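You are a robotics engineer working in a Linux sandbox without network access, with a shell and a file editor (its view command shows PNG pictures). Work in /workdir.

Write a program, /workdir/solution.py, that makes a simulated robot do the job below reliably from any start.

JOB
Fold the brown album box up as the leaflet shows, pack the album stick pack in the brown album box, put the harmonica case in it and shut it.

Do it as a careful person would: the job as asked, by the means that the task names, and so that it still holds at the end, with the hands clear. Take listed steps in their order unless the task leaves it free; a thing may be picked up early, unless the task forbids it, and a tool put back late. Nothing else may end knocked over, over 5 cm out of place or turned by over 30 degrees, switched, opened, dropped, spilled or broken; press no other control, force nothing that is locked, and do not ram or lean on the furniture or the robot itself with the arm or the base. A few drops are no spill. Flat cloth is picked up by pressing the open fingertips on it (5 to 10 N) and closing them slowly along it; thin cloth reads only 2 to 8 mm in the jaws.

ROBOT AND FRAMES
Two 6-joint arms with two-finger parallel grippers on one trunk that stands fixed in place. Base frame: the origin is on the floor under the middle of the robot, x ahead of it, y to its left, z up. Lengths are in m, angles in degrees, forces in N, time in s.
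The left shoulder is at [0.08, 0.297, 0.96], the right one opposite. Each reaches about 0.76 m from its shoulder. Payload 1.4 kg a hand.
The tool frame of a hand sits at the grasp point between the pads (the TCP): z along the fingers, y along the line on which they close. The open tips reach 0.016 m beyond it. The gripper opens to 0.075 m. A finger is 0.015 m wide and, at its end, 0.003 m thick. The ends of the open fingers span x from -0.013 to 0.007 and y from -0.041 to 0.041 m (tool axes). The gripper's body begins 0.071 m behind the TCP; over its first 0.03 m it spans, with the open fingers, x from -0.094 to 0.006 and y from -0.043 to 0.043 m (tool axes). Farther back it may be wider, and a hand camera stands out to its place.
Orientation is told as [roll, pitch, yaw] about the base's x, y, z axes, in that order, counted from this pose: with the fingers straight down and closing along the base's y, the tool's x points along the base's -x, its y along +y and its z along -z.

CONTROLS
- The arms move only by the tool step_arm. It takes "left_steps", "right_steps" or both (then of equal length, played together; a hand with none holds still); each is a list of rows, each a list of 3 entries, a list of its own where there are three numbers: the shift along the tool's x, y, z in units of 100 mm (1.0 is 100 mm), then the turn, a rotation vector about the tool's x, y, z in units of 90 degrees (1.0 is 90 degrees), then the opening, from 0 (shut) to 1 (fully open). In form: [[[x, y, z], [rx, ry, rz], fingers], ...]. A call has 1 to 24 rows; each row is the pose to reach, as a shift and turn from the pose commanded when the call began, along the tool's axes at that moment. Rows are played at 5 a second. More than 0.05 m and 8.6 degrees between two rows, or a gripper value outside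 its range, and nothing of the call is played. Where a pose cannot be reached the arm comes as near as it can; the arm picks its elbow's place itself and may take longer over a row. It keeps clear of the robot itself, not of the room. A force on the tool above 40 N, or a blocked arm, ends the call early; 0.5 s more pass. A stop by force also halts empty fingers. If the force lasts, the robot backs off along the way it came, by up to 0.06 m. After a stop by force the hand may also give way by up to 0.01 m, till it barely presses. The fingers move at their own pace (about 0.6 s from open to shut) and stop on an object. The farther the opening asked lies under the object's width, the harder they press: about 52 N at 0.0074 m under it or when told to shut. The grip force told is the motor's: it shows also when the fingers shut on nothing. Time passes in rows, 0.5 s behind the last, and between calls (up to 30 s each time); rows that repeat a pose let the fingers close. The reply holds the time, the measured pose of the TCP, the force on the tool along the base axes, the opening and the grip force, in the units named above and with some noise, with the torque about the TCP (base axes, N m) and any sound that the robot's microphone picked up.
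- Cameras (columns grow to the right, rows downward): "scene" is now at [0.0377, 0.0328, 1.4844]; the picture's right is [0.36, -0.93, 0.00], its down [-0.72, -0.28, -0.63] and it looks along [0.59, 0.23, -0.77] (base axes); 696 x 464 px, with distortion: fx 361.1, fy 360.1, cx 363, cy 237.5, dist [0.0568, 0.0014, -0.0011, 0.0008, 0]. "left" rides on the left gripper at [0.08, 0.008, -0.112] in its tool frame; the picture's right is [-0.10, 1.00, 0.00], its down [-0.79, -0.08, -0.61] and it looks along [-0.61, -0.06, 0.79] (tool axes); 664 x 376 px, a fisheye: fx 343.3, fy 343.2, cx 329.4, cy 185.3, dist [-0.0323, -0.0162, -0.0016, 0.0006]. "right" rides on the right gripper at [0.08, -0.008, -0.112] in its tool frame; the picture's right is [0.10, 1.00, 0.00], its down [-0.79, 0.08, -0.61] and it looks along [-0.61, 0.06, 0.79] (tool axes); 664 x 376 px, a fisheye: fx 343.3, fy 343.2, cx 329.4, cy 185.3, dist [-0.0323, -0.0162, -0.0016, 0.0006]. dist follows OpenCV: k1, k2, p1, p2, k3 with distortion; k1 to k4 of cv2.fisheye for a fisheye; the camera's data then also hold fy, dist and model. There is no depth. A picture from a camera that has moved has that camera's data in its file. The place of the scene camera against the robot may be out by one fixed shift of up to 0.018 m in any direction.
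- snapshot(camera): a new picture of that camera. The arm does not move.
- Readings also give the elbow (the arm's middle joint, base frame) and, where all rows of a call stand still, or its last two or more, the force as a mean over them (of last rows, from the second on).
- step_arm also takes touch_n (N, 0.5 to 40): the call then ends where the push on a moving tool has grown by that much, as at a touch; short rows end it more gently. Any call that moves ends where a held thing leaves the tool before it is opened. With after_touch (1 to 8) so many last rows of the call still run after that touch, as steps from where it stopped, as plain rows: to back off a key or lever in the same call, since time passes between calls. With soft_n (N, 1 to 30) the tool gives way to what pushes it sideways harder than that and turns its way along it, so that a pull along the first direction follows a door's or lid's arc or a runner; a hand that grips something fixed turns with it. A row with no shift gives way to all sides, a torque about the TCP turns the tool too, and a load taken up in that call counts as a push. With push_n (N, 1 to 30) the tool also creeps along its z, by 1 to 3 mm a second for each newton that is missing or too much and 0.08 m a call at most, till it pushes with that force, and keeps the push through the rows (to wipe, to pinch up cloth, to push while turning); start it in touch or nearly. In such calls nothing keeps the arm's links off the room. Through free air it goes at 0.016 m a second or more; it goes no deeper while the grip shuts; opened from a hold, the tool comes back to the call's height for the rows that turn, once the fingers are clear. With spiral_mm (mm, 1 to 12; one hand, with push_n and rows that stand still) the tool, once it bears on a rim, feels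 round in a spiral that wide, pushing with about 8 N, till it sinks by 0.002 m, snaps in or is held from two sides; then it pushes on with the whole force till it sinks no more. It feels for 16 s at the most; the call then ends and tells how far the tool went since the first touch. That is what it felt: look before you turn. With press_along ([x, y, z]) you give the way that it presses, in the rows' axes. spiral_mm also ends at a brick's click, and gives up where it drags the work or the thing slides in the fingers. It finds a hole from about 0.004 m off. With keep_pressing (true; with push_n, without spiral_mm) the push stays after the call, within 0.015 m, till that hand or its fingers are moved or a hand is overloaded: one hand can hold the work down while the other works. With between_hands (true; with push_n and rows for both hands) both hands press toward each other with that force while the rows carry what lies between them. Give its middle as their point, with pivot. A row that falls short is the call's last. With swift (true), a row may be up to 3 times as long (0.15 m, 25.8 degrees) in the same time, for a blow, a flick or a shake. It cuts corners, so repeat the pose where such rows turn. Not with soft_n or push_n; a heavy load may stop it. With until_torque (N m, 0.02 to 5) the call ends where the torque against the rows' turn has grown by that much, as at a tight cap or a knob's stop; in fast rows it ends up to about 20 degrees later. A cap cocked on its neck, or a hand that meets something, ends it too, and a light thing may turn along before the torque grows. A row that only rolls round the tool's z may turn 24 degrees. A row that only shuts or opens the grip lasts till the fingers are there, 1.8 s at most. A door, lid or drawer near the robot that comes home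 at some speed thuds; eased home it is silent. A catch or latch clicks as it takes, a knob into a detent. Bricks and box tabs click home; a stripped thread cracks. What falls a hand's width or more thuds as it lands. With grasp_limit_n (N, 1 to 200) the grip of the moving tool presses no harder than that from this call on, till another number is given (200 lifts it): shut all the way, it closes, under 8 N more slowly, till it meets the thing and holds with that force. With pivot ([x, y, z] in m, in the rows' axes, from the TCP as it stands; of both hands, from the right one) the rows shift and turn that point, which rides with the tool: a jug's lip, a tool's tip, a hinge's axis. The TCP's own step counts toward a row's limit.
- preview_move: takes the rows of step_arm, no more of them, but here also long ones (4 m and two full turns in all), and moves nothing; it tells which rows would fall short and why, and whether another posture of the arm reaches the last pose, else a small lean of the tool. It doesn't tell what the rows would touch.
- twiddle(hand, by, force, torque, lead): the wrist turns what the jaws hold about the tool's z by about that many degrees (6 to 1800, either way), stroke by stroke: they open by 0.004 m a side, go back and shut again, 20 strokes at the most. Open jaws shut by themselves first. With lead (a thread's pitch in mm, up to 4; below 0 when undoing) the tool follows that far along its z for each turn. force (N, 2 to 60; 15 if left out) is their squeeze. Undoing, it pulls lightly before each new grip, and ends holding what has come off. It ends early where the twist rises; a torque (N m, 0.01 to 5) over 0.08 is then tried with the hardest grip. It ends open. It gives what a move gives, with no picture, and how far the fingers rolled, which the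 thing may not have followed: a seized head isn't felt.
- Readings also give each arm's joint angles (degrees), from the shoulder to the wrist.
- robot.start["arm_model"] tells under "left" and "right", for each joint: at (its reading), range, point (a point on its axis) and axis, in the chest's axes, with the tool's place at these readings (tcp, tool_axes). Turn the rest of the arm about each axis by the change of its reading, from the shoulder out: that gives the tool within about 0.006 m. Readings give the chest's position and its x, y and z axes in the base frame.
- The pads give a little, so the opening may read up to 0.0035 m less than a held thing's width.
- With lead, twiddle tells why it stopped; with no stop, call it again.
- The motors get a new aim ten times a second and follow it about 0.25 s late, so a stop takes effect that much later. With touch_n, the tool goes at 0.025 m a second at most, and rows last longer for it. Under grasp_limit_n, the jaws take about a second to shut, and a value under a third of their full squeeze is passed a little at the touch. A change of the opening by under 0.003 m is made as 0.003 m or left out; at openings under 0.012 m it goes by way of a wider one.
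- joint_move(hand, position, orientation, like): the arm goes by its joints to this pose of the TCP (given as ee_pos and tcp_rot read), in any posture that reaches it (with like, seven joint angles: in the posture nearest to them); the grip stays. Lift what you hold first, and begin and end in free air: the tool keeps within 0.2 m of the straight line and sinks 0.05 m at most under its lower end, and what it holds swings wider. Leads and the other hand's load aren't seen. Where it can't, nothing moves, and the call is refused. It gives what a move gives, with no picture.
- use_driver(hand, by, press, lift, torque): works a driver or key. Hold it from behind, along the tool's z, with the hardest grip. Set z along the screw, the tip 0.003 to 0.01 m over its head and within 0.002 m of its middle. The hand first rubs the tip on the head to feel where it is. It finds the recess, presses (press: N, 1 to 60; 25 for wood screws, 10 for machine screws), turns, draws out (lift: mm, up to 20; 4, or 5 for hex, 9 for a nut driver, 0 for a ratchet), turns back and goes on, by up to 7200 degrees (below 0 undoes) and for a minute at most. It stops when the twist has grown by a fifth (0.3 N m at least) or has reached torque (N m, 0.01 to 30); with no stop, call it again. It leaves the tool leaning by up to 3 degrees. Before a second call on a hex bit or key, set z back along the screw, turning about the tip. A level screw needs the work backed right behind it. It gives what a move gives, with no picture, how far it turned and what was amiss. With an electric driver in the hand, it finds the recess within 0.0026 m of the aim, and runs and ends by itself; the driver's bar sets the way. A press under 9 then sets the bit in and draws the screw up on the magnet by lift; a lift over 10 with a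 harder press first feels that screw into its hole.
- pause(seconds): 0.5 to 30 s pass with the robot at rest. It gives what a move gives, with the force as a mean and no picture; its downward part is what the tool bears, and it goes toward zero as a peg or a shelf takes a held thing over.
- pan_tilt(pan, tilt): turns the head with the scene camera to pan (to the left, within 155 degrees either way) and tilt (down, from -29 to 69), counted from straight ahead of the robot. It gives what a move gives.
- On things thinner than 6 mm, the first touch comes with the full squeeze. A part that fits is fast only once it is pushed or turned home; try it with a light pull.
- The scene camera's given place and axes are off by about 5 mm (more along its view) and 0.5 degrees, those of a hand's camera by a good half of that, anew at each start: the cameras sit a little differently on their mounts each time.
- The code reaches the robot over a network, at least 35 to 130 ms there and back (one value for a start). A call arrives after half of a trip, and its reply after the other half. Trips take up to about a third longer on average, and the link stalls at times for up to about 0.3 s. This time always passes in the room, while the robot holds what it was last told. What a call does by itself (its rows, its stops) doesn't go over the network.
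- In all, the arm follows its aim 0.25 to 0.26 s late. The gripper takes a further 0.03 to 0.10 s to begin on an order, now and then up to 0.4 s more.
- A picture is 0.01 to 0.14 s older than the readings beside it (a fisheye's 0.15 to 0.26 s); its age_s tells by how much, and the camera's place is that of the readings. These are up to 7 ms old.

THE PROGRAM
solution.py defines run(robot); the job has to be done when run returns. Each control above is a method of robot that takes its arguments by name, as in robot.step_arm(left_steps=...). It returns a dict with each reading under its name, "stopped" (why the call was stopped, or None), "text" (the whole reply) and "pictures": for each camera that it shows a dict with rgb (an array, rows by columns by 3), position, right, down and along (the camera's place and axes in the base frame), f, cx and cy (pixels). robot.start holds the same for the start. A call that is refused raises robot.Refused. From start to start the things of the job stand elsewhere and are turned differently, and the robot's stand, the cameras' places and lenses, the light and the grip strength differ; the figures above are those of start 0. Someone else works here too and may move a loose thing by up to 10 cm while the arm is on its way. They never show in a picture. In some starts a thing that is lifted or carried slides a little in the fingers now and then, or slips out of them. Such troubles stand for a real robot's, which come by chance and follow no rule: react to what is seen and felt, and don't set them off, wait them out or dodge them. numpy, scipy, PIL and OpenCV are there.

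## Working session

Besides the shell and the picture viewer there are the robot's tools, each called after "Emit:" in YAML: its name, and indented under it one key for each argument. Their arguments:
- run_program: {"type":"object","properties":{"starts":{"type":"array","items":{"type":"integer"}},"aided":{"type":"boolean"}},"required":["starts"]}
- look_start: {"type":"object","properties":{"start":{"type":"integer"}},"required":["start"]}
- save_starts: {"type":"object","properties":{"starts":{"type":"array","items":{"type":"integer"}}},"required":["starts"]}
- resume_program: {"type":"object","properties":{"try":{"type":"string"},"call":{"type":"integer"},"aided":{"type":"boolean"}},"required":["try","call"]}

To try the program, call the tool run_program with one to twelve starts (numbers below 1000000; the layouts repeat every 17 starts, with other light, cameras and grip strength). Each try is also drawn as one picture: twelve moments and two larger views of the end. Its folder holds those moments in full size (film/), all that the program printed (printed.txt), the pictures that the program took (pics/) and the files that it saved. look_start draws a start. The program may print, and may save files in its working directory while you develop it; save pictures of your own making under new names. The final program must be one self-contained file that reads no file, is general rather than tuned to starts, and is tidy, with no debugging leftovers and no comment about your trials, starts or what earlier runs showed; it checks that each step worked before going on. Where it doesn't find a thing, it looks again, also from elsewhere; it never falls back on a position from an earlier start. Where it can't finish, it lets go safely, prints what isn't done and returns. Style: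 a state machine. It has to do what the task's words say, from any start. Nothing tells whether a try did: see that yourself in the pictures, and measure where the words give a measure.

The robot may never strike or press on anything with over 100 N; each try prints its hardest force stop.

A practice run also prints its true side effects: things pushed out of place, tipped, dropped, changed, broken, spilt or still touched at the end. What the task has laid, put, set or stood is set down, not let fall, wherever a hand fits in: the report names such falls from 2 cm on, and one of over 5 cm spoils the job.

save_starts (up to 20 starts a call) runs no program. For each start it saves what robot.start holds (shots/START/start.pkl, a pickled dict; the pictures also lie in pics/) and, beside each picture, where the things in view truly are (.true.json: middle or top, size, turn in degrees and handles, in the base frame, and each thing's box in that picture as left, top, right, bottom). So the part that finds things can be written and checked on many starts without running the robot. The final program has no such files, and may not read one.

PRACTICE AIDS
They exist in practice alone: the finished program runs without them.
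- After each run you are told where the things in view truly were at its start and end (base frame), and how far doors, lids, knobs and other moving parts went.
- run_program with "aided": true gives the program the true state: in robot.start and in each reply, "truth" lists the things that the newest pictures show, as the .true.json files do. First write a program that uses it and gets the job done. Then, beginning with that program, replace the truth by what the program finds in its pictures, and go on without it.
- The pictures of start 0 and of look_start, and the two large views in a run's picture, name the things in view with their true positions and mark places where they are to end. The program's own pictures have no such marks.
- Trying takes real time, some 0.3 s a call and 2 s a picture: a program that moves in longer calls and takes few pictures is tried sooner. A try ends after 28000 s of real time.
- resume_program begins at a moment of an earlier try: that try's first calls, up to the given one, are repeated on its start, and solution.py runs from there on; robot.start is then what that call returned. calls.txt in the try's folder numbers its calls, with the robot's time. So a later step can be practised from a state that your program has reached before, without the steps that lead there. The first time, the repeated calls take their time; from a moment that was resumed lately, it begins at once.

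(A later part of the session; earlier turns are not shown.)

View /tmp/m.png

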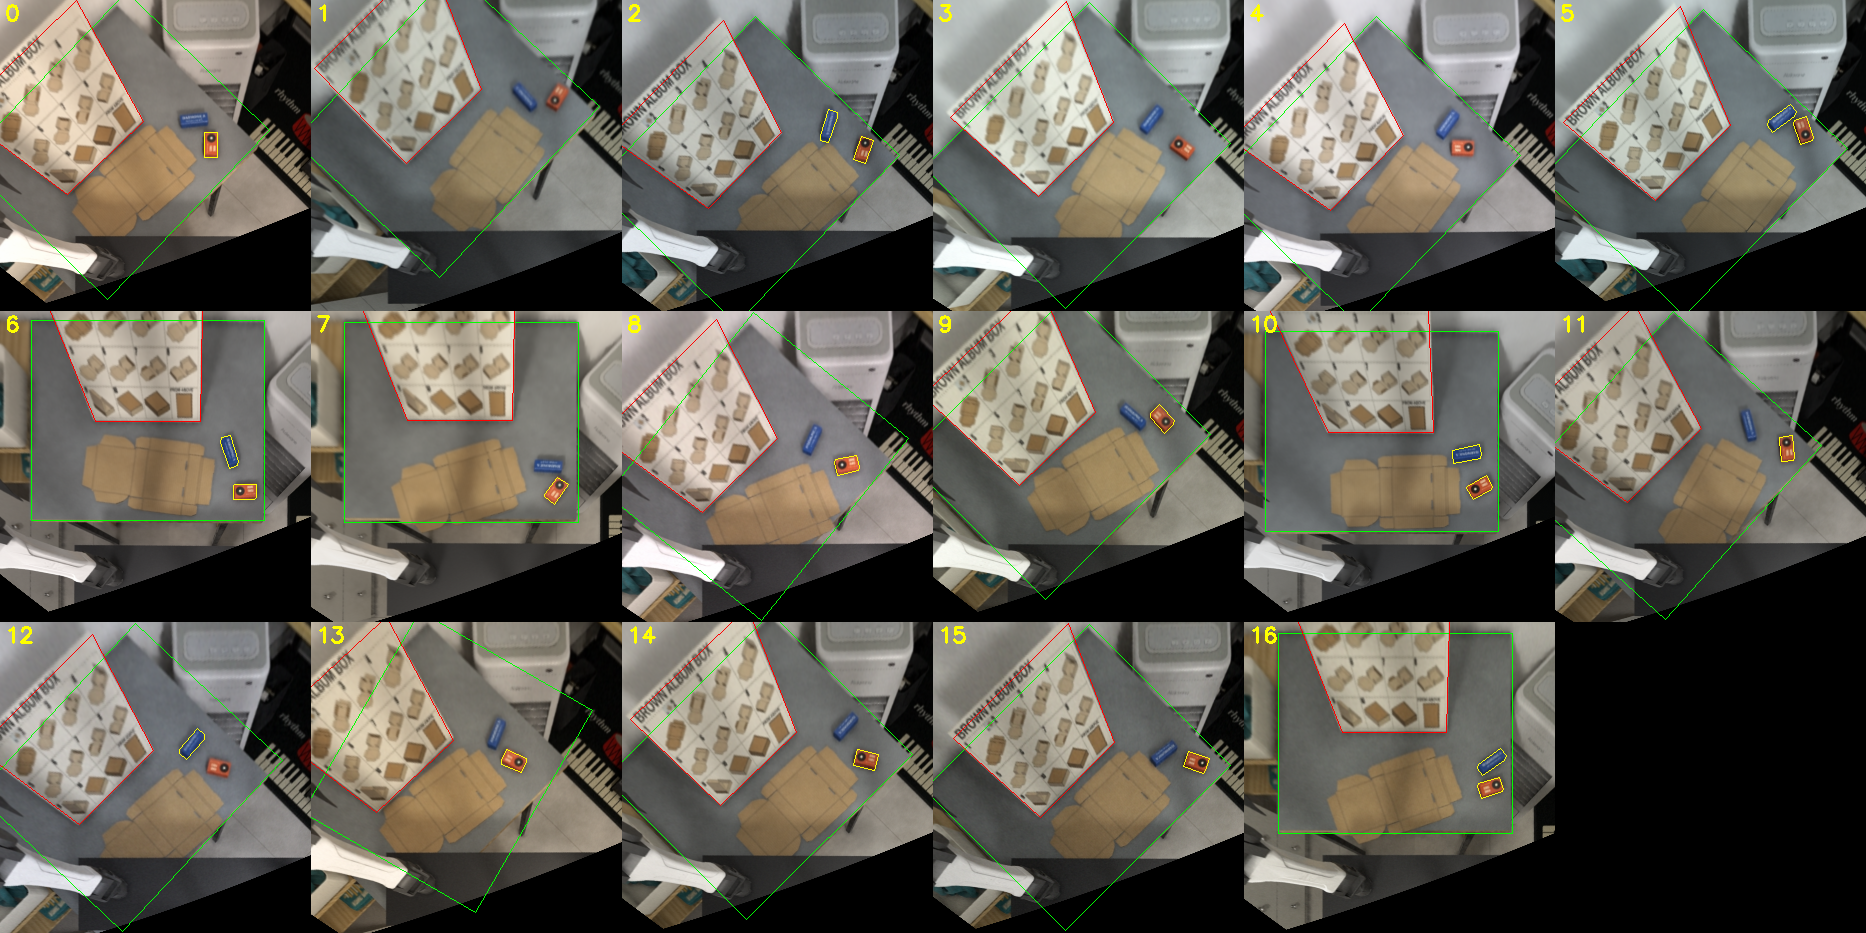

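```bash
cd /workdir/dev; ls; wc -l src/*.py *.py; cat mk.sh; cat src/10_geom.py src/20_card.py
```

```text
base0.py
base1.py
cal1.py
cal2.py
cal3.py
dbg.py
e1.py
e2.py
e3.py
e4.py
e5.py
e6.py
embed.py
f1.py
f1t.py
f2.py
f3.py
fing.py
geo.py
lay.py
lg
lib.py
maps.py
mk.sh
mock.py
mont.py
pinch.py
r1.py
r2.py
r3.py
r4.py
scans
src
st.py
t.py
t_col.py
t_scan.py
tools.py
vis.py
xp.py
   155 src/10_geom.py
   122 src/20_card.py
   266 src/30_est.py
   141 src/35_find.py
   171 src/40_arm.py
    51 base0.py
   115 base1.py
    17 cal1.py
    36 cal2.py
    36 cal3.py
    32 dbg.py
    32 e1.py
    28 e2.py
    51 e3.py
    51 e4.py
     7 e5.py
    21 e6.py
     3 embed.py
   279 f1.py
   103 f1t.py
    34 f2.py
    12 f3.py
    44 fing.py
    16 geo.py
    22 lay.py
   887 lib.py
    12 maps.py
    46 mock.py
    21 mont.py
    17 pinch.py
     8 r1.py
    13 r2.py
    47 r3.py
    23 r4.py
     1 st.py
    22 t.py
    17 t_col.py
    22 t_scan.py
    34 tools.py
   114 vis.py
    41 xp.py
  3170 total
#!/bin/bash
# mk.sh [extra files]: library + dbg + extras -> solution.py and dev/lib.py
cd /workdir/dev; cat src/[1-7]*.py dbg.py > lib.py; cat lib.py "$@" > ../solution.py; python3 -m py_compile ../solution.py; rm -rf ../__pycache__
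import re

import cv2
import numpy as np
from scipy import ndimage
from scipy.optimize import least_squares

# Lengths in the base frame are metres, those on the card are millimetres, angles are degrees.
TABLE = 0.74
EX, EY, EZ = np.eye(3)
RAD = np.pi / 180


# ---------------------------------------------------------------- rotations and cameras

def unit(v):
    v = np.asarray(v, float)
    return v / (np.linalg.norm(v, axis=-1, keepdims=True) + 1e-12)


def rot(vector):
    """Rotation matrix of a rotation vector in degrees."""
    return cv2.Rodrigues(np.asarray(vector, float) * RAD)[0]


def rotvec(R):
    """Rotation vector, in degrees, of a rotation matrix."""
    v = np.array([R[2, 1] - R[1, 2], R[0, 2] - R[2, 0], R[1, 0] - R[0, 1]]) / 2
    sine, cosine = np.linalg.norm(v), (np.trace(R) - 1) / 2
    if cosine < -0.99:
        return cv2.Rodrigues(R)[0].ravel() / RAD
    return v * (np.arctan2(sine, cosine) / (sine + 1e-12) / RAD)


def sin(a):
    return np.sin(a * RAD)


def cos(a):
    return np.cos(a * RAD)


def wrap(a, period=360):
    return (a + period / 2) % period - period / 2


DOWN = np.diag([-1.0, 1.0, -1.0])


def from_rpy(rpy):
    return rot(EZ * rpy[2]) @ rot(EY * rpy[1]) @ rot(EX * rpy[0]) @ DOWN


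def to_rpy(R):
    M = R @ DOWN
    return np.array([np.arctan2(M[2, 1], M[2, 2]), -np.arcsin(M[2, 0]), np.arctan2(M[1, 0], M[0, 0])]) / RAD


class Camera:
    """A lens at a place; the rows of `axes` are the picture's right, down and along."""

    def __init__(self, picture, place, axes, lens=(0, 0, 0)):
        self.place, self.axes = place, axes
        self.size = picture["rgb"].shape[1::-1]
        self.focal = np.array([picture["f"], picture["fy"]]) * (1 + lens[0] / 100)
        self.middle = np.array([picture["cx"] + lens[1], picture["cy"] + lens[2]])
        self.dist = np.array(picture["dist"], float)
        self.fisheye = picture["model"] == "fisheye"

    def project(self, points):
        q = (points - self.place) @ self.axes.T
        d = self.dist
        if self.fisheye:
            r = np.hypot(q[..., 0], q[..., 1]) + 1e-12
            t = np.arctan2(r, q[..., 2])
            s = np.minimum(t * t, 2.5)
            flat = q[..., :2] * (t * (1 + s * (d[0] + s * (d[1] + s * (d[2] + s * d[3])))) / r)[..., None]
        else:
            depth = np.maximum(q[..., 2], 1e-3)
            x, y = np.clip(q[..., 0] / depth, -3, 3), np.clip(q[..., 1] / depth, -3, 3)
            s = x * x + y * y
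            k = 1 + s * (d[0] + s * (d[1] + s * d[4]))
            flat = np.stack([x * k + 2 * d[2] * x * y + d[3] * (s + 2 * x * x),
                             y * k + d[2] * (s + 2 * y * y) + 2 * d[3] * x * y], -1)
        return flat * self.focal + self.middle

    def rays(self, pixels):
        flat = ((pixels - self.middle) / self.focal).reshape(-1, 1, 2)
        flat = (cv2.fisheye if self.fisheye else cv2).undistortPoints(flat, np.eye(3), self.dist)[:, 0]
        return np.c_[flat, np.ones(len(flat))] @ self.axes

    def inside(self, pixels, border=4):
        return ((pixels > border) & (pixels < np.array(self.size) - 1 - border)).all(-1)


def sample(image, pixels):
    return ndimage.map_coordinates(image, [pixels[..., 1], pixels[..., 0]], order=1, mode="nearest")


# ---------------------------------------------------------------- the arms' geometry

ROOT = {"left": np.array([0.06, 0.3, 0.96]), "right": np.array([0.06, -0.3, 0.96])}
UPPER, FORE, FORE_BEND = 0.264, np.hypot(0.245, 0.06), np.arctan2(0.06, 0.245) / RAD
JOINT_LOW = np.array([-148, -88, 2, -88, 2, -118.0])
JOINT_HIGH = np.array([148, 118, 175, 88, 178, 118.0])
STIFFNESS = np.array([80, 80, 80, 10, 10, 10.0]) * RAD      # N m a degree
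TIP_Z, TIP_THICK, FULL_OPEN = 0.016, 0.003, 0.075
TIP = np.array([0, 0, TIP_Z])
ROLL_TO_TOOL = np.array([[0, 0, 1], [0, 1, 0], [-1, 0, 0.0]])


def forward(hand, q):
    """Place and axes of the tool, and a point on and the direction of each joint's axis."""
    points, axes = np.empty((6, 3)), np.empty((6, 3))
    p, R = ROOT[hand], np.eye(3)
    links = ((0, 0, 0), (0.02, 0, 0), (0, 0, UPPER), (0.245, 0, 0.06), (0.074, 0, 0), (0, 0, 0))
    turns = ((EZ, q[0]), (EY, q[1]), (EY, q[2] - 90), (EY, q[3]), (-EZ, q[4] - 90), (EX, q[5]))
    for i, (link, (axis, angle)) in enumerate(zip(links, turns)):
        p = p + R @ link
        R = R @ rot(axis * angle)
        points[i], axes[i] = p, R @ axis
    return p + R @ (0.1663, 0, -0.044), R @ ROLL_TO_TOOL, points, axes


def inverse(hand, p, R):
    """Joint angles for a tool pose, and by how many mm the arm is short of being stretched out."""
    along = R[:, 2]
    wrist = p - 0.1663 * along - 0.044 * R[:, 0] - ROOT[hand]
    q1 = np.arctan2(wrist[1], wrist[0])
    out, side = np.array([np.cos(q1), np.sin(q1), 0]), np.array([-np.sin(q1), np.cos(q1), 0])
    dip = np.arctan2(-along[2], along @ out)
    u, w = wrist @ out - 0.074 * np.cos(dip) - 0.02, wrist[2] + 0.074 * np.sin(dip)
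    span = np.hypot(u, w)
    bend = np.arccos(np.clip((span ** 2 - UPPER ** 2 - FORE ** 2) / (2 * UPPER * FORE), -1, 1))
    q2 = (np.arctan2(u, w) - np.arctan2(FORE * np.sin(bend), UPPER + FORE * np.cos(bend))) / RAD
    q3 = bend / RAD + FORE_BEND
    x0 = -np.sin(dip) * out - np.cos(dip) * EZ
    roll = np.arctan2(R[:, 1] @ -x0, R[:, 0] @ x0) / RAD
    q = [q1 / RAD, q2, q3, dip / RAD - (q2 + q3 - 90), 90 - np.arcsin(np.clip(along @ side, -1, 1)) / RAD, roll]
    return np.array(q), (UPPER + FORE - span) * 1000


def joint_room(hand, p, R):
    """How far a pose is from the arm's limits (degrees or mm, whichever is less)."""
    q, slack = inverse(hand, p, R)
    return min((q - JOINT_LOW).min(), (JOINT_HIGH - q).min(), slack)


def gravity_torque(hand, q):
    p, R, points, axes = forward(hand, q)
    middles = np.array([(points[1] + points[2]) / 2, (points[2] + points[3]) / 2, points[4],
                        points[5] + axes[5] * 0.04, p + R @ (-0.04, 0, -0.1)])
    masses = np.triu(np.tile([1.2, 1.0, 0.45, 0.4, 0.7], (6, 1)), -1)
    arms = masses @ middles - masses.sum(1)[:, None] * points
    return 9.81 * (arms[:, 0] * axes[:, 1] - arms[:, 1] * axes[:, 0])


# ---------------------------------------------------------------- the card

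THICK = 3.0
HALF_X, HALF_Y, WALL = 96.6, 81.7, 49.0
SIDES = (("L", -1), ("R", 1))


def cut_pattern():
    """Each panel's parent, a point of its crease, its way out from there and its outline, flat, in mm."""
    def band(x0, y0, x1, y1):
        return [(-x0, y0), (x0, y0), (x1, y1), (-x1, y1)]

    panels = {
        "base": (None, None, None, band(HALF_X, -HALF_Y, HALF_X, HALF_Y)),
        "front": ("base", (0, -HALF_Y), (0, -1), band(98, -HALF_Y, 98, -132)),
        "top": ("front", (0, -130.6), (0, -1), band(95, -130.6, 95, -137.1)),
        "inner": ("top", (0, -137.1), (0, -1), band(93.9, -137.1, 91.5, -186.1)),
        "back": ("base", (0, HALF_Y), (0, 1), band(HALF_X, HALF_Y, HALF_X, 131.8)),
        "lid": ("back", (0, 130.6), (0, 1), band(93.8, 130.6, 93.8, 285)),
        "flap": ("lid", (0, 283.7), (0, 1), band(88.7, 283.7, 76.5, 327)),
    }
    halves = {
        "tab": ("inner", (0, -186.1), (0, -1), [(37, -186.1), (72, -186.1), (72, -189), (37, -189)]),
        "side": ("base", (HALF_X, 0), (1, 0), [(HALF_X, -78.3), (145.8, -78.3), (145.8, 78.3), (HALF_X, 78.3)]),
        "front ear": ("side", (121, -78.3), (0, -1),
                      [(99, -78.3), (144.2, -78.3), (144.2, -118.5), (134, -139.2), (99, -139.2)]),
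        "back ear": ("side", (121, 78.3), (0, 1), [(99, 78.3), (144.2, 78.3), (144.2, 115), (134.4, 135), (99, 135)]),
        "wing": ("lid", (92, 207), (1, 0), [(92, 136.3), (102, 139.4), (111.6, 146.3), (122.8, 160.6),
                                            (134.2, 182), (134.2, 262), (92, 278.9)]),
    }
    for tag, s in SIDES:
        for name, (parent, crease, out, outline) in halves.items():
            panels[f"{name} {tag}"] = (f"side {tag}" if parent == "side" else parent, (s * crease[0], crease[1]),
                                       (s * out[0], out[1]), [(s * x, y) for x, y in outline])
    return panels


PANELS = cut_pattern()
NAMES = list(PANELS)
CREASES = [name for name in NAMES[1:] if not name.startswith("tab")]


class Card:
    """The blank as hinged slabs, with sample points along their edges."""

    def __init__(self, step=4.0):
        self.planes, rows = [], []
        for i, name in enumerate(NAMES):
            outline = np.array(PANELS[name][3], float)
            planes = [(0, 0, 1, THICK), (0, 0, -1, 0)]
            for a, b in zip(outline, np.roll(outline, -1, 0)):
                t = unit(b - a)
                m = np.array([t[1], -t[0]])
                m *= np.sign(m @ (a - outline.mean(0)))
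                planes.append((*m, 0, m @ a))
                count = max(1, int(np.linalg.norm(b - a) / step))
                for k in range(count):
                    p = a + (b - a) * (k + 0.5) / count
                    rows += [(i, *p, z, *t, 0, *m, 0, 0, 0, up) for z, up in ((0, -1), (THICK, 1))]
            self.planes.append(np.array(planes, float))
        rows = np.array(rows)
        self.panel = rows[:, 0].astype(int)
        self.point, self.tangent, self.outward, self.normal = np.split(rows[:, 1:], 4, axis=1)
        self.point = self.point / 1000

    @staticmethod
    def frames(pose, angles):
        """Rotation and offset of each panel, from the flat pattern into the base frame."""
        placed = {"base": (rot(EZ * pose[2]), np.array([pose[0] / 1000, pose[1] / 1000, TABLE]))}
        for name in NAMES[1:]:
            parent, crease, out, _ = PANELS[name]
            R, o = placed[parent]
            turn = rot(np.array([out[1], -out[0], 0]) * angles.get(name, 0.0))
            h = np.array([*crease, THICK / 2]) / 1000
            placed[name] = (R @ turn, o + R @ (h - turn @ h))
        return np.array([placed[n][0] for n in NAMES]), np.array([placed[n][1] for n in NAMES])

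    @staticmethod
    def slabs(frames):
        """The corners of each panel."""
        return [np.array([(*p, z) for p in PANELS[name][3] for z in (0, THICK)]) / 1000 @ R.T + offset
                for name, R, offset in zip(NAMES, *frames)]

    def points(self, frames, which):
        i = self.panel[which]
        return np.einsum("nij,nj->ni", frames[0][i], self.point[which]) + frames[1][i]

    def cast(self, frames, origin, rays):
        """The panel that each ray meets first (-1 for none) and how far away."""
        nearest, who = np.full(len(rays), 9.0), np.full(len(rays), -1)
        for i, planes in enumerate(self.planes):
            slope = rays @ frames[0][i] @ planes[:, :3].T
            gap = planes[:, 3] / 1000 - planes[:, :3] @ ((origin - frames[1][i]) @ frames[0][i])
            t = gap / np.where(abs(slope) < 1e-9, 1e-9, slope)
            enter, leave = np.where(slope < 0, t, -9).max(1), np.where(slope >= 0, t, 9).min(1)
            hit = (enter < leave) & (enter > 0) & (enter < nearest)
            nearest[hit], who[hit] = enter[hit], i
        return who, nearest

    def contours(self, frames, camera, among=None):
        """Visible contour samples: their numbers, pixels, outward normals and whether no card lies beyond."""
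        which = np.arange(len(self.panel)) if among is None else np.flatnonzero(among)
        R, world = frames[0][self.panel[which]], self.points(frames, which)
        t, m, n = (np.einsum("nij,nj->ni", R, v[which]) for v in (self.tangent, self.outward, self.normal))
        view, pixels = world - camera.place, camera.project(world)
        keep = (((view * m).sum(1) < 0) != ((view * n).sum(1) < 0)) & camera.inside(pixels)
        keep &= view @ camera.axes[2] > 0.03
        which, world, view, pixels, t, away = (a[keep] for a in (which, world, view, pixels, t, m + n))
        out = unit(np.cross(t, view))
        out *= np.sign((out * away).sum(1))[:, None]
        far = np.linalg.norm(view, axis=1)
        probes = np.vstack([view - out * 0.0004, view + out * 0.0012, view + out * far[:, None] * 0.012])
        who, depth = (a.reshape(3, -1) for a in self.cast(frames, camera.place, unit(probes)))
        normals = unit((camera.project(world + t * 0.001) - pixels)[:, ::-1] * (1, -1))
        normals *= np.sign((normals * (camera.project(world + out * 0.001) - pixels)).sum(1))[:, None]
        keep = (who[0] == self.panel[which]) & (abs(depth[0] - far) < 0.012) & (depth[1:] > far + 0.008).all(0)
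        return which[keep], pixels[keep], normals[keep], (who[1:] < 0).all(0)[keep]


CARD = Card()
```

```bash
cd /workdir/dev; cat src/30_est.py
```

```text
# ---------------------------------------------------------------- pictures

def finger_outline(sign):
    """Points and directions along the contour of a fully open fingertip, in the tool frame."""
    corners = np.array([(-23.8, 37.8, -6), (-6, 37.8, 16), (5.4, 37.8, 16), (5.4, 40.7, 16), (5.4, 44.7, -6)])
    corners = corners * (1, sign, 1) / 1000
    shares = (np.linspace(0, 0.85, 9), np.linspace(0.2, 0.8, 7), np.linspace(0.4, 0.6, 3), np.linspace(0.12, 1, 12))
    steps = np.diff(corners, axis=0)
    return (np.vstack([c + np.outer(k, d) for c, d, k in zip(corners, steps, shares)]),
            np.vstack([np.tile(d, (len(k), 1)) for d, k in zip(steps, shares)]))


def paint_hull(mask, camera, corners):
    i, j = np.triu_indices(len(corners), 1)
    k = np.linspace(0, 1, 6)[:, None, None]
    points = (corners[i] * k + corners[j] * (1 - k)).reshape(-1, 3)
    points = points[(points - camera.place) @ camera.axes[2] > 0.005]
    if len(points) > 2:
        cv2.fillConvexPoly(mask, cv2.convexHull(camera.project(points).astype(np.int32)), 1)


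def hand_hulls(width):
    w = width / 2
    finger = np.array([(0.006, w, 0.017), (-0.008, w, 0.017), (0.006, w + 0.003, 0.017), (-0.008, w + 0.003, 0.017),
                       (0.006, w, -0.062), (-0.09, w, -0.062), (0.006, w + 0.019, -0.062), (-0.09, w + 0.01, -0.062)])
    reach = max(0.045, w + 0.02)
    body = np.array([(x, y, z) for x in (-0.094, 0.007) for y in (-reach, reach) for z in (-0.068, -0.1)])
    return [finger, finger * (1, -1, 1), body]


CUBE = np.array([(x, y, z) for x in (-1, 1) for y in (-1, 1) for z in (-1, 1)], float)
PLATFORM = (np.array([-0.3, -0.43, 0.80]), np.array([0.168, 0.43, 0.885]))


def step_along(image, blind, pixels, normals, reach, least):
    """For each pixel, how far along its normal the image falls most steeply, and whether it does at all."""
    k = np.arange(-reach - 2, reach + 2.01, 0.5)
    grid = pixels[:, None] + normals[:, None] * k[None, :, None]
    aside = (normals[:, ::-1] * (1.5, -1.5))[:, None]
    profile = (sample(image, grid) + sample(image, grid + aside) + sample(image, grid - aside)) / 3
    fall = np.where(sample(blind, grid[:, 3:-3]) > 0, 0, profile[:, :-6] - profile[:, 6:])
    k = k[3:-3]
    best = np.clip(np.argmax(fall * (1 - 0.3 * (k / (reach + 1)) ** 2), 1), 1, len(k) - 2)
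    a, b, c = (fall[np.arange(len(best)), best + i] for i in (-1, 0, 1))
    shift = k[best] + np.clip(0.25 * (a - c) / np.minimum(a - 2 * b + c, -1e-6), -0.5, 0.5)
    return shift, (b > least) & (a > 0) & (c > 0)


class View:
    """One picture with the arms' readings at that time."""

    def __init__(self, name, picture, arms):
        self.name, self.picture, self.arms = name, picture, arms
        self.rgb = cv2.GaussianBlur(picture["rgb"].astype(np.float32), (0, 0), 0.7)
        brown = (self.rgb[..., 0] - self.rgb[..., 2]) / (self.rgb.sum(2) + 25)
        grey = brown[(abs(brown) < 0.12) & (self.rgb.sum(2) > 200)]
        self.brown = brown - (np.percentile(grey, 15) if grey.size else 0)      # naught on the table, 0.16 on card
        self.blind = None


# ---------------------------------------------------------------- what is known of the arms, cameras and card

class Belief:
    """Kalman filter over the errors of arms and cameras, the card's place and its creases' angles."""

    FLEX = np.array([0, 0.03, 0.02, 0.4, 0.9, 0.7])       # degrees a N m that the readings miss
    PLAY = np.array([0.2, 0.05, 0.02, 0.05, 0.05, 0.04])   # degrees that a link trails its motor
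    ARM = ([(0, s) for s in (1, 1.5, 2, 3.5, 1.5, 3.5)]                              # joint zeros
           + [(0, 12), (0, 6), (0, 4), (0, 0.4), (-0.7, 0.6), (0, 0.3)]              # root
           + [(0, s) for s in (2.3, 2.3, 3.6, 0.3, 0.3, 0.3)]                        # camera mount
           + [(-0.4, 0.2), (0, 0.8), (-1.8, 0.9)])                                   # lens
    SCENE = [(0, s) for s in (12, 12, 14, 0.6, 0.6, 0.6, 0.5)]
    JITTER = (0.35, 0.35, 0.35, 0.1, 0.1, 0.1)

    def __init__(self, start):
        blocks = {"left": self.ARM, "right": self.ARM, "scene": self.SCENE, "box": [(0, 1)] * 3,
                  "creases": [(0, 0.05)] * len(CREASES), "jitter": [(0, s) for s in self.JITTER]}
        ends = np.cumsum([len(b) for b in blocks.values()])
        self.part = {name: np.arange(end - len(b), end) for (name, b), end in zip(blocks.items(), ends)}
        prior = np.array(sum(blocks.values(), []), float)
        self.x, self.cov = prior[:, 0].copy(), np.diag(prior[:, 1] ** 2)
        self.mount = {}
        for hand in ROOT:
            picture, R = start["pictures"][hand], from_rpy(start[hand + "_tcp_rot"])
            axes = np.array([picture["right"], picture["down"], picture["along"]], float)
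            self.mount[hand] = ((np.array(picture["position"]) - start[hand + "_ee_pos"]) @ R, axes @ R)

    # -- the card

    @property
    def box(self):
        return self.x[self.part["box"]]

    def angles(self, x=None):
        return dict(zip(CREASES, (self.x if x is None else x)[self.part["creases"]]))

    def frames(self, x=None):
        x = self.x if x is None else x
        return CARD.frames(x[self.part["box"]], self.angles(x))

    def slot(self, crease):
        return self.part["creases"][CREASES.index(crease)]

    def reset(self, index, value, spread):
        index = np.atleast_1d(index)
        self.x[index] = value
        self.cov[index, :] = self.cov[:, index] = 0
        self.cov[index, index] = np.square(spread)

    def loosen(self, index, spread):
        self.cov[index, index] += np.square(spread)

    # -- the arms

    def link_error(self, hand, q, lag, load, x=None):
        zeros = (self.x if x is None else x)[self.part[hand][:6]]
        return zeros + self.FLEX * (gravity_torque(hand, q) + load) - self.PLAY * lag

    def root_error(self, hand, x=None):
        e = (self.x if x is None else x)[self.part[hand][6:12]]
        return e[:3] / 1000, rot(e[3:])

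    def true_tool(self, hand, q, lag, load, x=None):
        p, R = forward(hand, q + self.link_error(hand, q, lag, load, x))[:2]
        shift, turn = self.root_error(hand, x)
        return ROOT[hand] + shift + turn @ (p - ROOT[hand]), turn @ R

    def link_angles(self, hand, p, R):
        """Angles of the links that put the tool truly at this pose, and the arm's slack."""
        shift, turn = self.root_error(hand)
        return inverse(hand, ROOT[hand] + (p - ROOT[hand] - shift) @ turn, turn.T @ R)

    # -- the cameras

    def camera(self, view, x=None):
        """The camera of a view and, for a hand's camera, the tool's pose."""
        x = self.x if x is None else x
        e, jitter, picture = x[self.part[view.name]], x[self.part["jitter"]], view.picture
        if view.name == "scene":
            axes = np.array([picture["right"], picture["down"], picture["along"]], float)
            place = np.array(picture["position"]) + (e[:3] + jitter[:3]) / 1000
            return Camera(picture, place, rot(e[3:6] + jitter[3:] / 5) @ axes, (e[6], 0, 0)), None
        p, R = self.true_tool(view.name, *view.arms[view.name][:3], x)
        p, R = p + jitter[:3] / 1000, rot(jitter[3:]) @ R
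        place, axes = self.mount[view.name]
        place = p + R @ (place + e[12:15] @ axes / 1000)
        return Camera(picture, place, rot(e[15:18]).T @ axes @ R.T, e[18:21]), (p, R)

    def admit(self, view):
        """Starts work on a new picture and marks the pixels that the robot covers."""
        self.reset(self.part["jitter"], 0, self.JITTER)
        camera, _ = self.camera(view)
        mask = np.zeros(view.brown.shape, np.uint8)
        for hand, (q, lag, load, width) in view.arms.items():
            p, R = self.true_tool(hand, q, lag, load)
            for hull in hand_hulls(width):
                paint_hull(mask, camera, hull @ R.T + p)
            joints = forward(hand, q)[2]
            limbs = [(joints[0] - EZ * 0.06, joints[1]), (joints[1], joints[2]), (joints[2], joints[3])]
            if hand != view.name:
                limbs += [(joints[3], joints[4]), (joints[4], p + R @ (-0.044, 0, -0.11))]
                paint_hull(mask, camera, np.vstack([CUBE * 0.025 + (0.08, 0, -0.12), (-0.04, 0, -0.14)]) @ R.T + p)
            for a, b in limbs[:2 if hand == view.name else None]:
                paint_hull(mask, camera, np.vstack([a + CUBE * 0.036, b + CUBE * 0.036]))
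        low, high = PLATFORM
        for y in np.linspace(low[1], high[1], 9)[:-1]:
            corners = [(x, y + dy, z) for x in (0.0, high[0]) for dy in (0, high[1] / 4) for z in (low[2], high[2])]
            paint_hull(mask, camera, np.array(corners))
        if camera.fisheye:
            rows, columns = np.indices(mask.shape)
            mask[np.hypot(columns - camera.middle[0], rows - camera.middle[1]) > 335] = 1
        view.blind = cv2.dilate(mask, np.ones((7, 7), np.uint8)).astype(np.float32)

    def solve(self, residual, used, start, scale):
        """Robust iterated update from the present belief; gives the new state and its covariance."""
        x = start.copy()
        for _ in range(3):
            r = residual(x)
            J = np.empty((len(r), len(used)))
            for k, i in enumerate(used):
                y = x.copy()
                y[i] += 0.01
                J[:, k] = (residual(y) - r) / 0.01
            weight = 1 / (1 + (r / scale) ** 2) / max(scale, 0.8) ** 2
            info = J.T @ (J * weight[:, None])
            gain = self.cov[:, used] @ np.linalg.inv(np.eye(len(used)) + info @ self.cov[np.ix_(used, used)])
            x = self.x + gain @ (info @ (x - self.x)[used] - J.T @ (weight * r))
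        cov = self.cov - gain @ info @ self.cov[used]
        return x, (cov + cov.T) / 2

    def fit_fingers(self, view):
        """Learns how a hand's camera is mounted from the open fingertips in its picture."""
        camera, (p, R) = self.camera(view)
        red = view.rgb[..., 0] / 200
        level = np.log(red + 0.05)
        shifts = np.stack(np.meshgrid(*[np.arange(-18, 19.0)] * 2), -1).reshape(-1, 1, 2)
        found = []
        for sign in (1, -1):
            points, along = finger_outline(sign)
            pixels = camera.project(points @ R.T + p)
            normals = unit((camera.project((points + along * 0.01) @ R.T + p) - pixels)[:, ::-1] * (1, -1))
            normals *= np.sign(((pixels - pixels.mean(0)) * normals).sum())
            rise = sample(level, pixels + shifts + normals * 2) - sample(level, pixels + shifts - normals * 2)
            score = np.minimum(rise, 0.6).mean(1)
            if score.max() < 0.45:
                return False
            pixels = pixels + shifts[score.argmax()]
            shift, ok = step_along(red, np.zeros_like(red), pixels, -normals, 3, 0.06)
            found.append((points[ok], (pixels - normals * shift[:, None])[ok], normals[ok]))
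        points, targets, normals = (np.vstack(a) for a in zip(*found))

        def residual(x):
            seen, (p, R) = self.camera(view, x)
            return ((seen.project(points @ R.T + p) - targets) * normals).sum(1)

        x = self.x
        for scale in (10, 2, 1):
            x, cov = self.solve(residual, self.part[view.name][12:], x, scale)
        if np.median(abs(residual(x))) > 0.5:
            return False
        self.x, self.cov = x, cov
        return True

    def unknowns(self, view):
        loose = [i for i in self.part["creases"] if self.cov[i, i] > 0.01]
        return np.concatenate([self.part[view.name], self.part["box"], self.part["jitter"], loose]).astype(int)

    def align(self, view, span):
        """Slides and turns the card's contour over the picture; gives pixel pairs for the best overlay."""
        camera, _ = self.camera(view)
        which, pixels, normals, free = CARD.contours(self.frames(), camera)
        which, pixels, normals = which[free], pixels[free], normals[free]
        level = cv2.GaussianBlur(np.clip((view.brown - 0.09) / 0.05, -1, 1) * (1 - view.blind), (0, 0), 2.5)
        shifts = np.stack(np.meshgrid(*[np.arange(-span, span + 1, 4.0)] * 2), -1).reshape(-1, 1, 2)
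        best = (-np.inf, None)
        for turn in np.arange(-6, 6.1, 2):
            turned = (pixels - camera.middle) @ rot(EZ * turn)[:2, :2] + camera.middle
            at, n = turned[::3] + shifts, normals[::3] * 5
            score = ((sample(level, at - n) - sample(level, at + n)) * camera.inside(at)).sum(1)
            if score.max() > best[0]:
                best = (score.max(), turned + shifts[score.argmax()])
        return which, best[1], normals

    def fit_card(self, view, reaches, span=0):
        """Fits the card's contour to a picture; gives the state, its covariance and the share that fits."""
        used, x, cov, share = self.unknowns(view), self.x, self.cov, 0.0

        def residual(x):
            return ((self.camera(view, x)[0].project(CARD.points(self.frames(x), which)) - targets) * normals).sum(1)

        if span:
            which, targets, normals = self.align(view, span)
            x, cov = self.solve(residual, used, x, 10)
        for reach in reaches:
            which, pixels, normals, free = CARD.contours(self.frames(x), self.camera(view, x)[0])
            free &= sample(view.blind, pixels) == 0
            if free.sum() < 20:
                return self.x, self.cov, 0.0, 0
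            which, pixels, normals = which[free], pixels[free], normals[free]
            shift, ok = step_along(view.brown, view.blind, pixels, normals, reach, 0.05)
            which, targets, normals = which[ok], (pixels + normals * shift[:, None])[ok], normals[ok]
            x, cov = self.solve(residual, used, x, 0.25 * reach)
            share = (abs(residual(x)) < 1.2).sum() / len(ok)
        return x, cov, share, len(ok)
```

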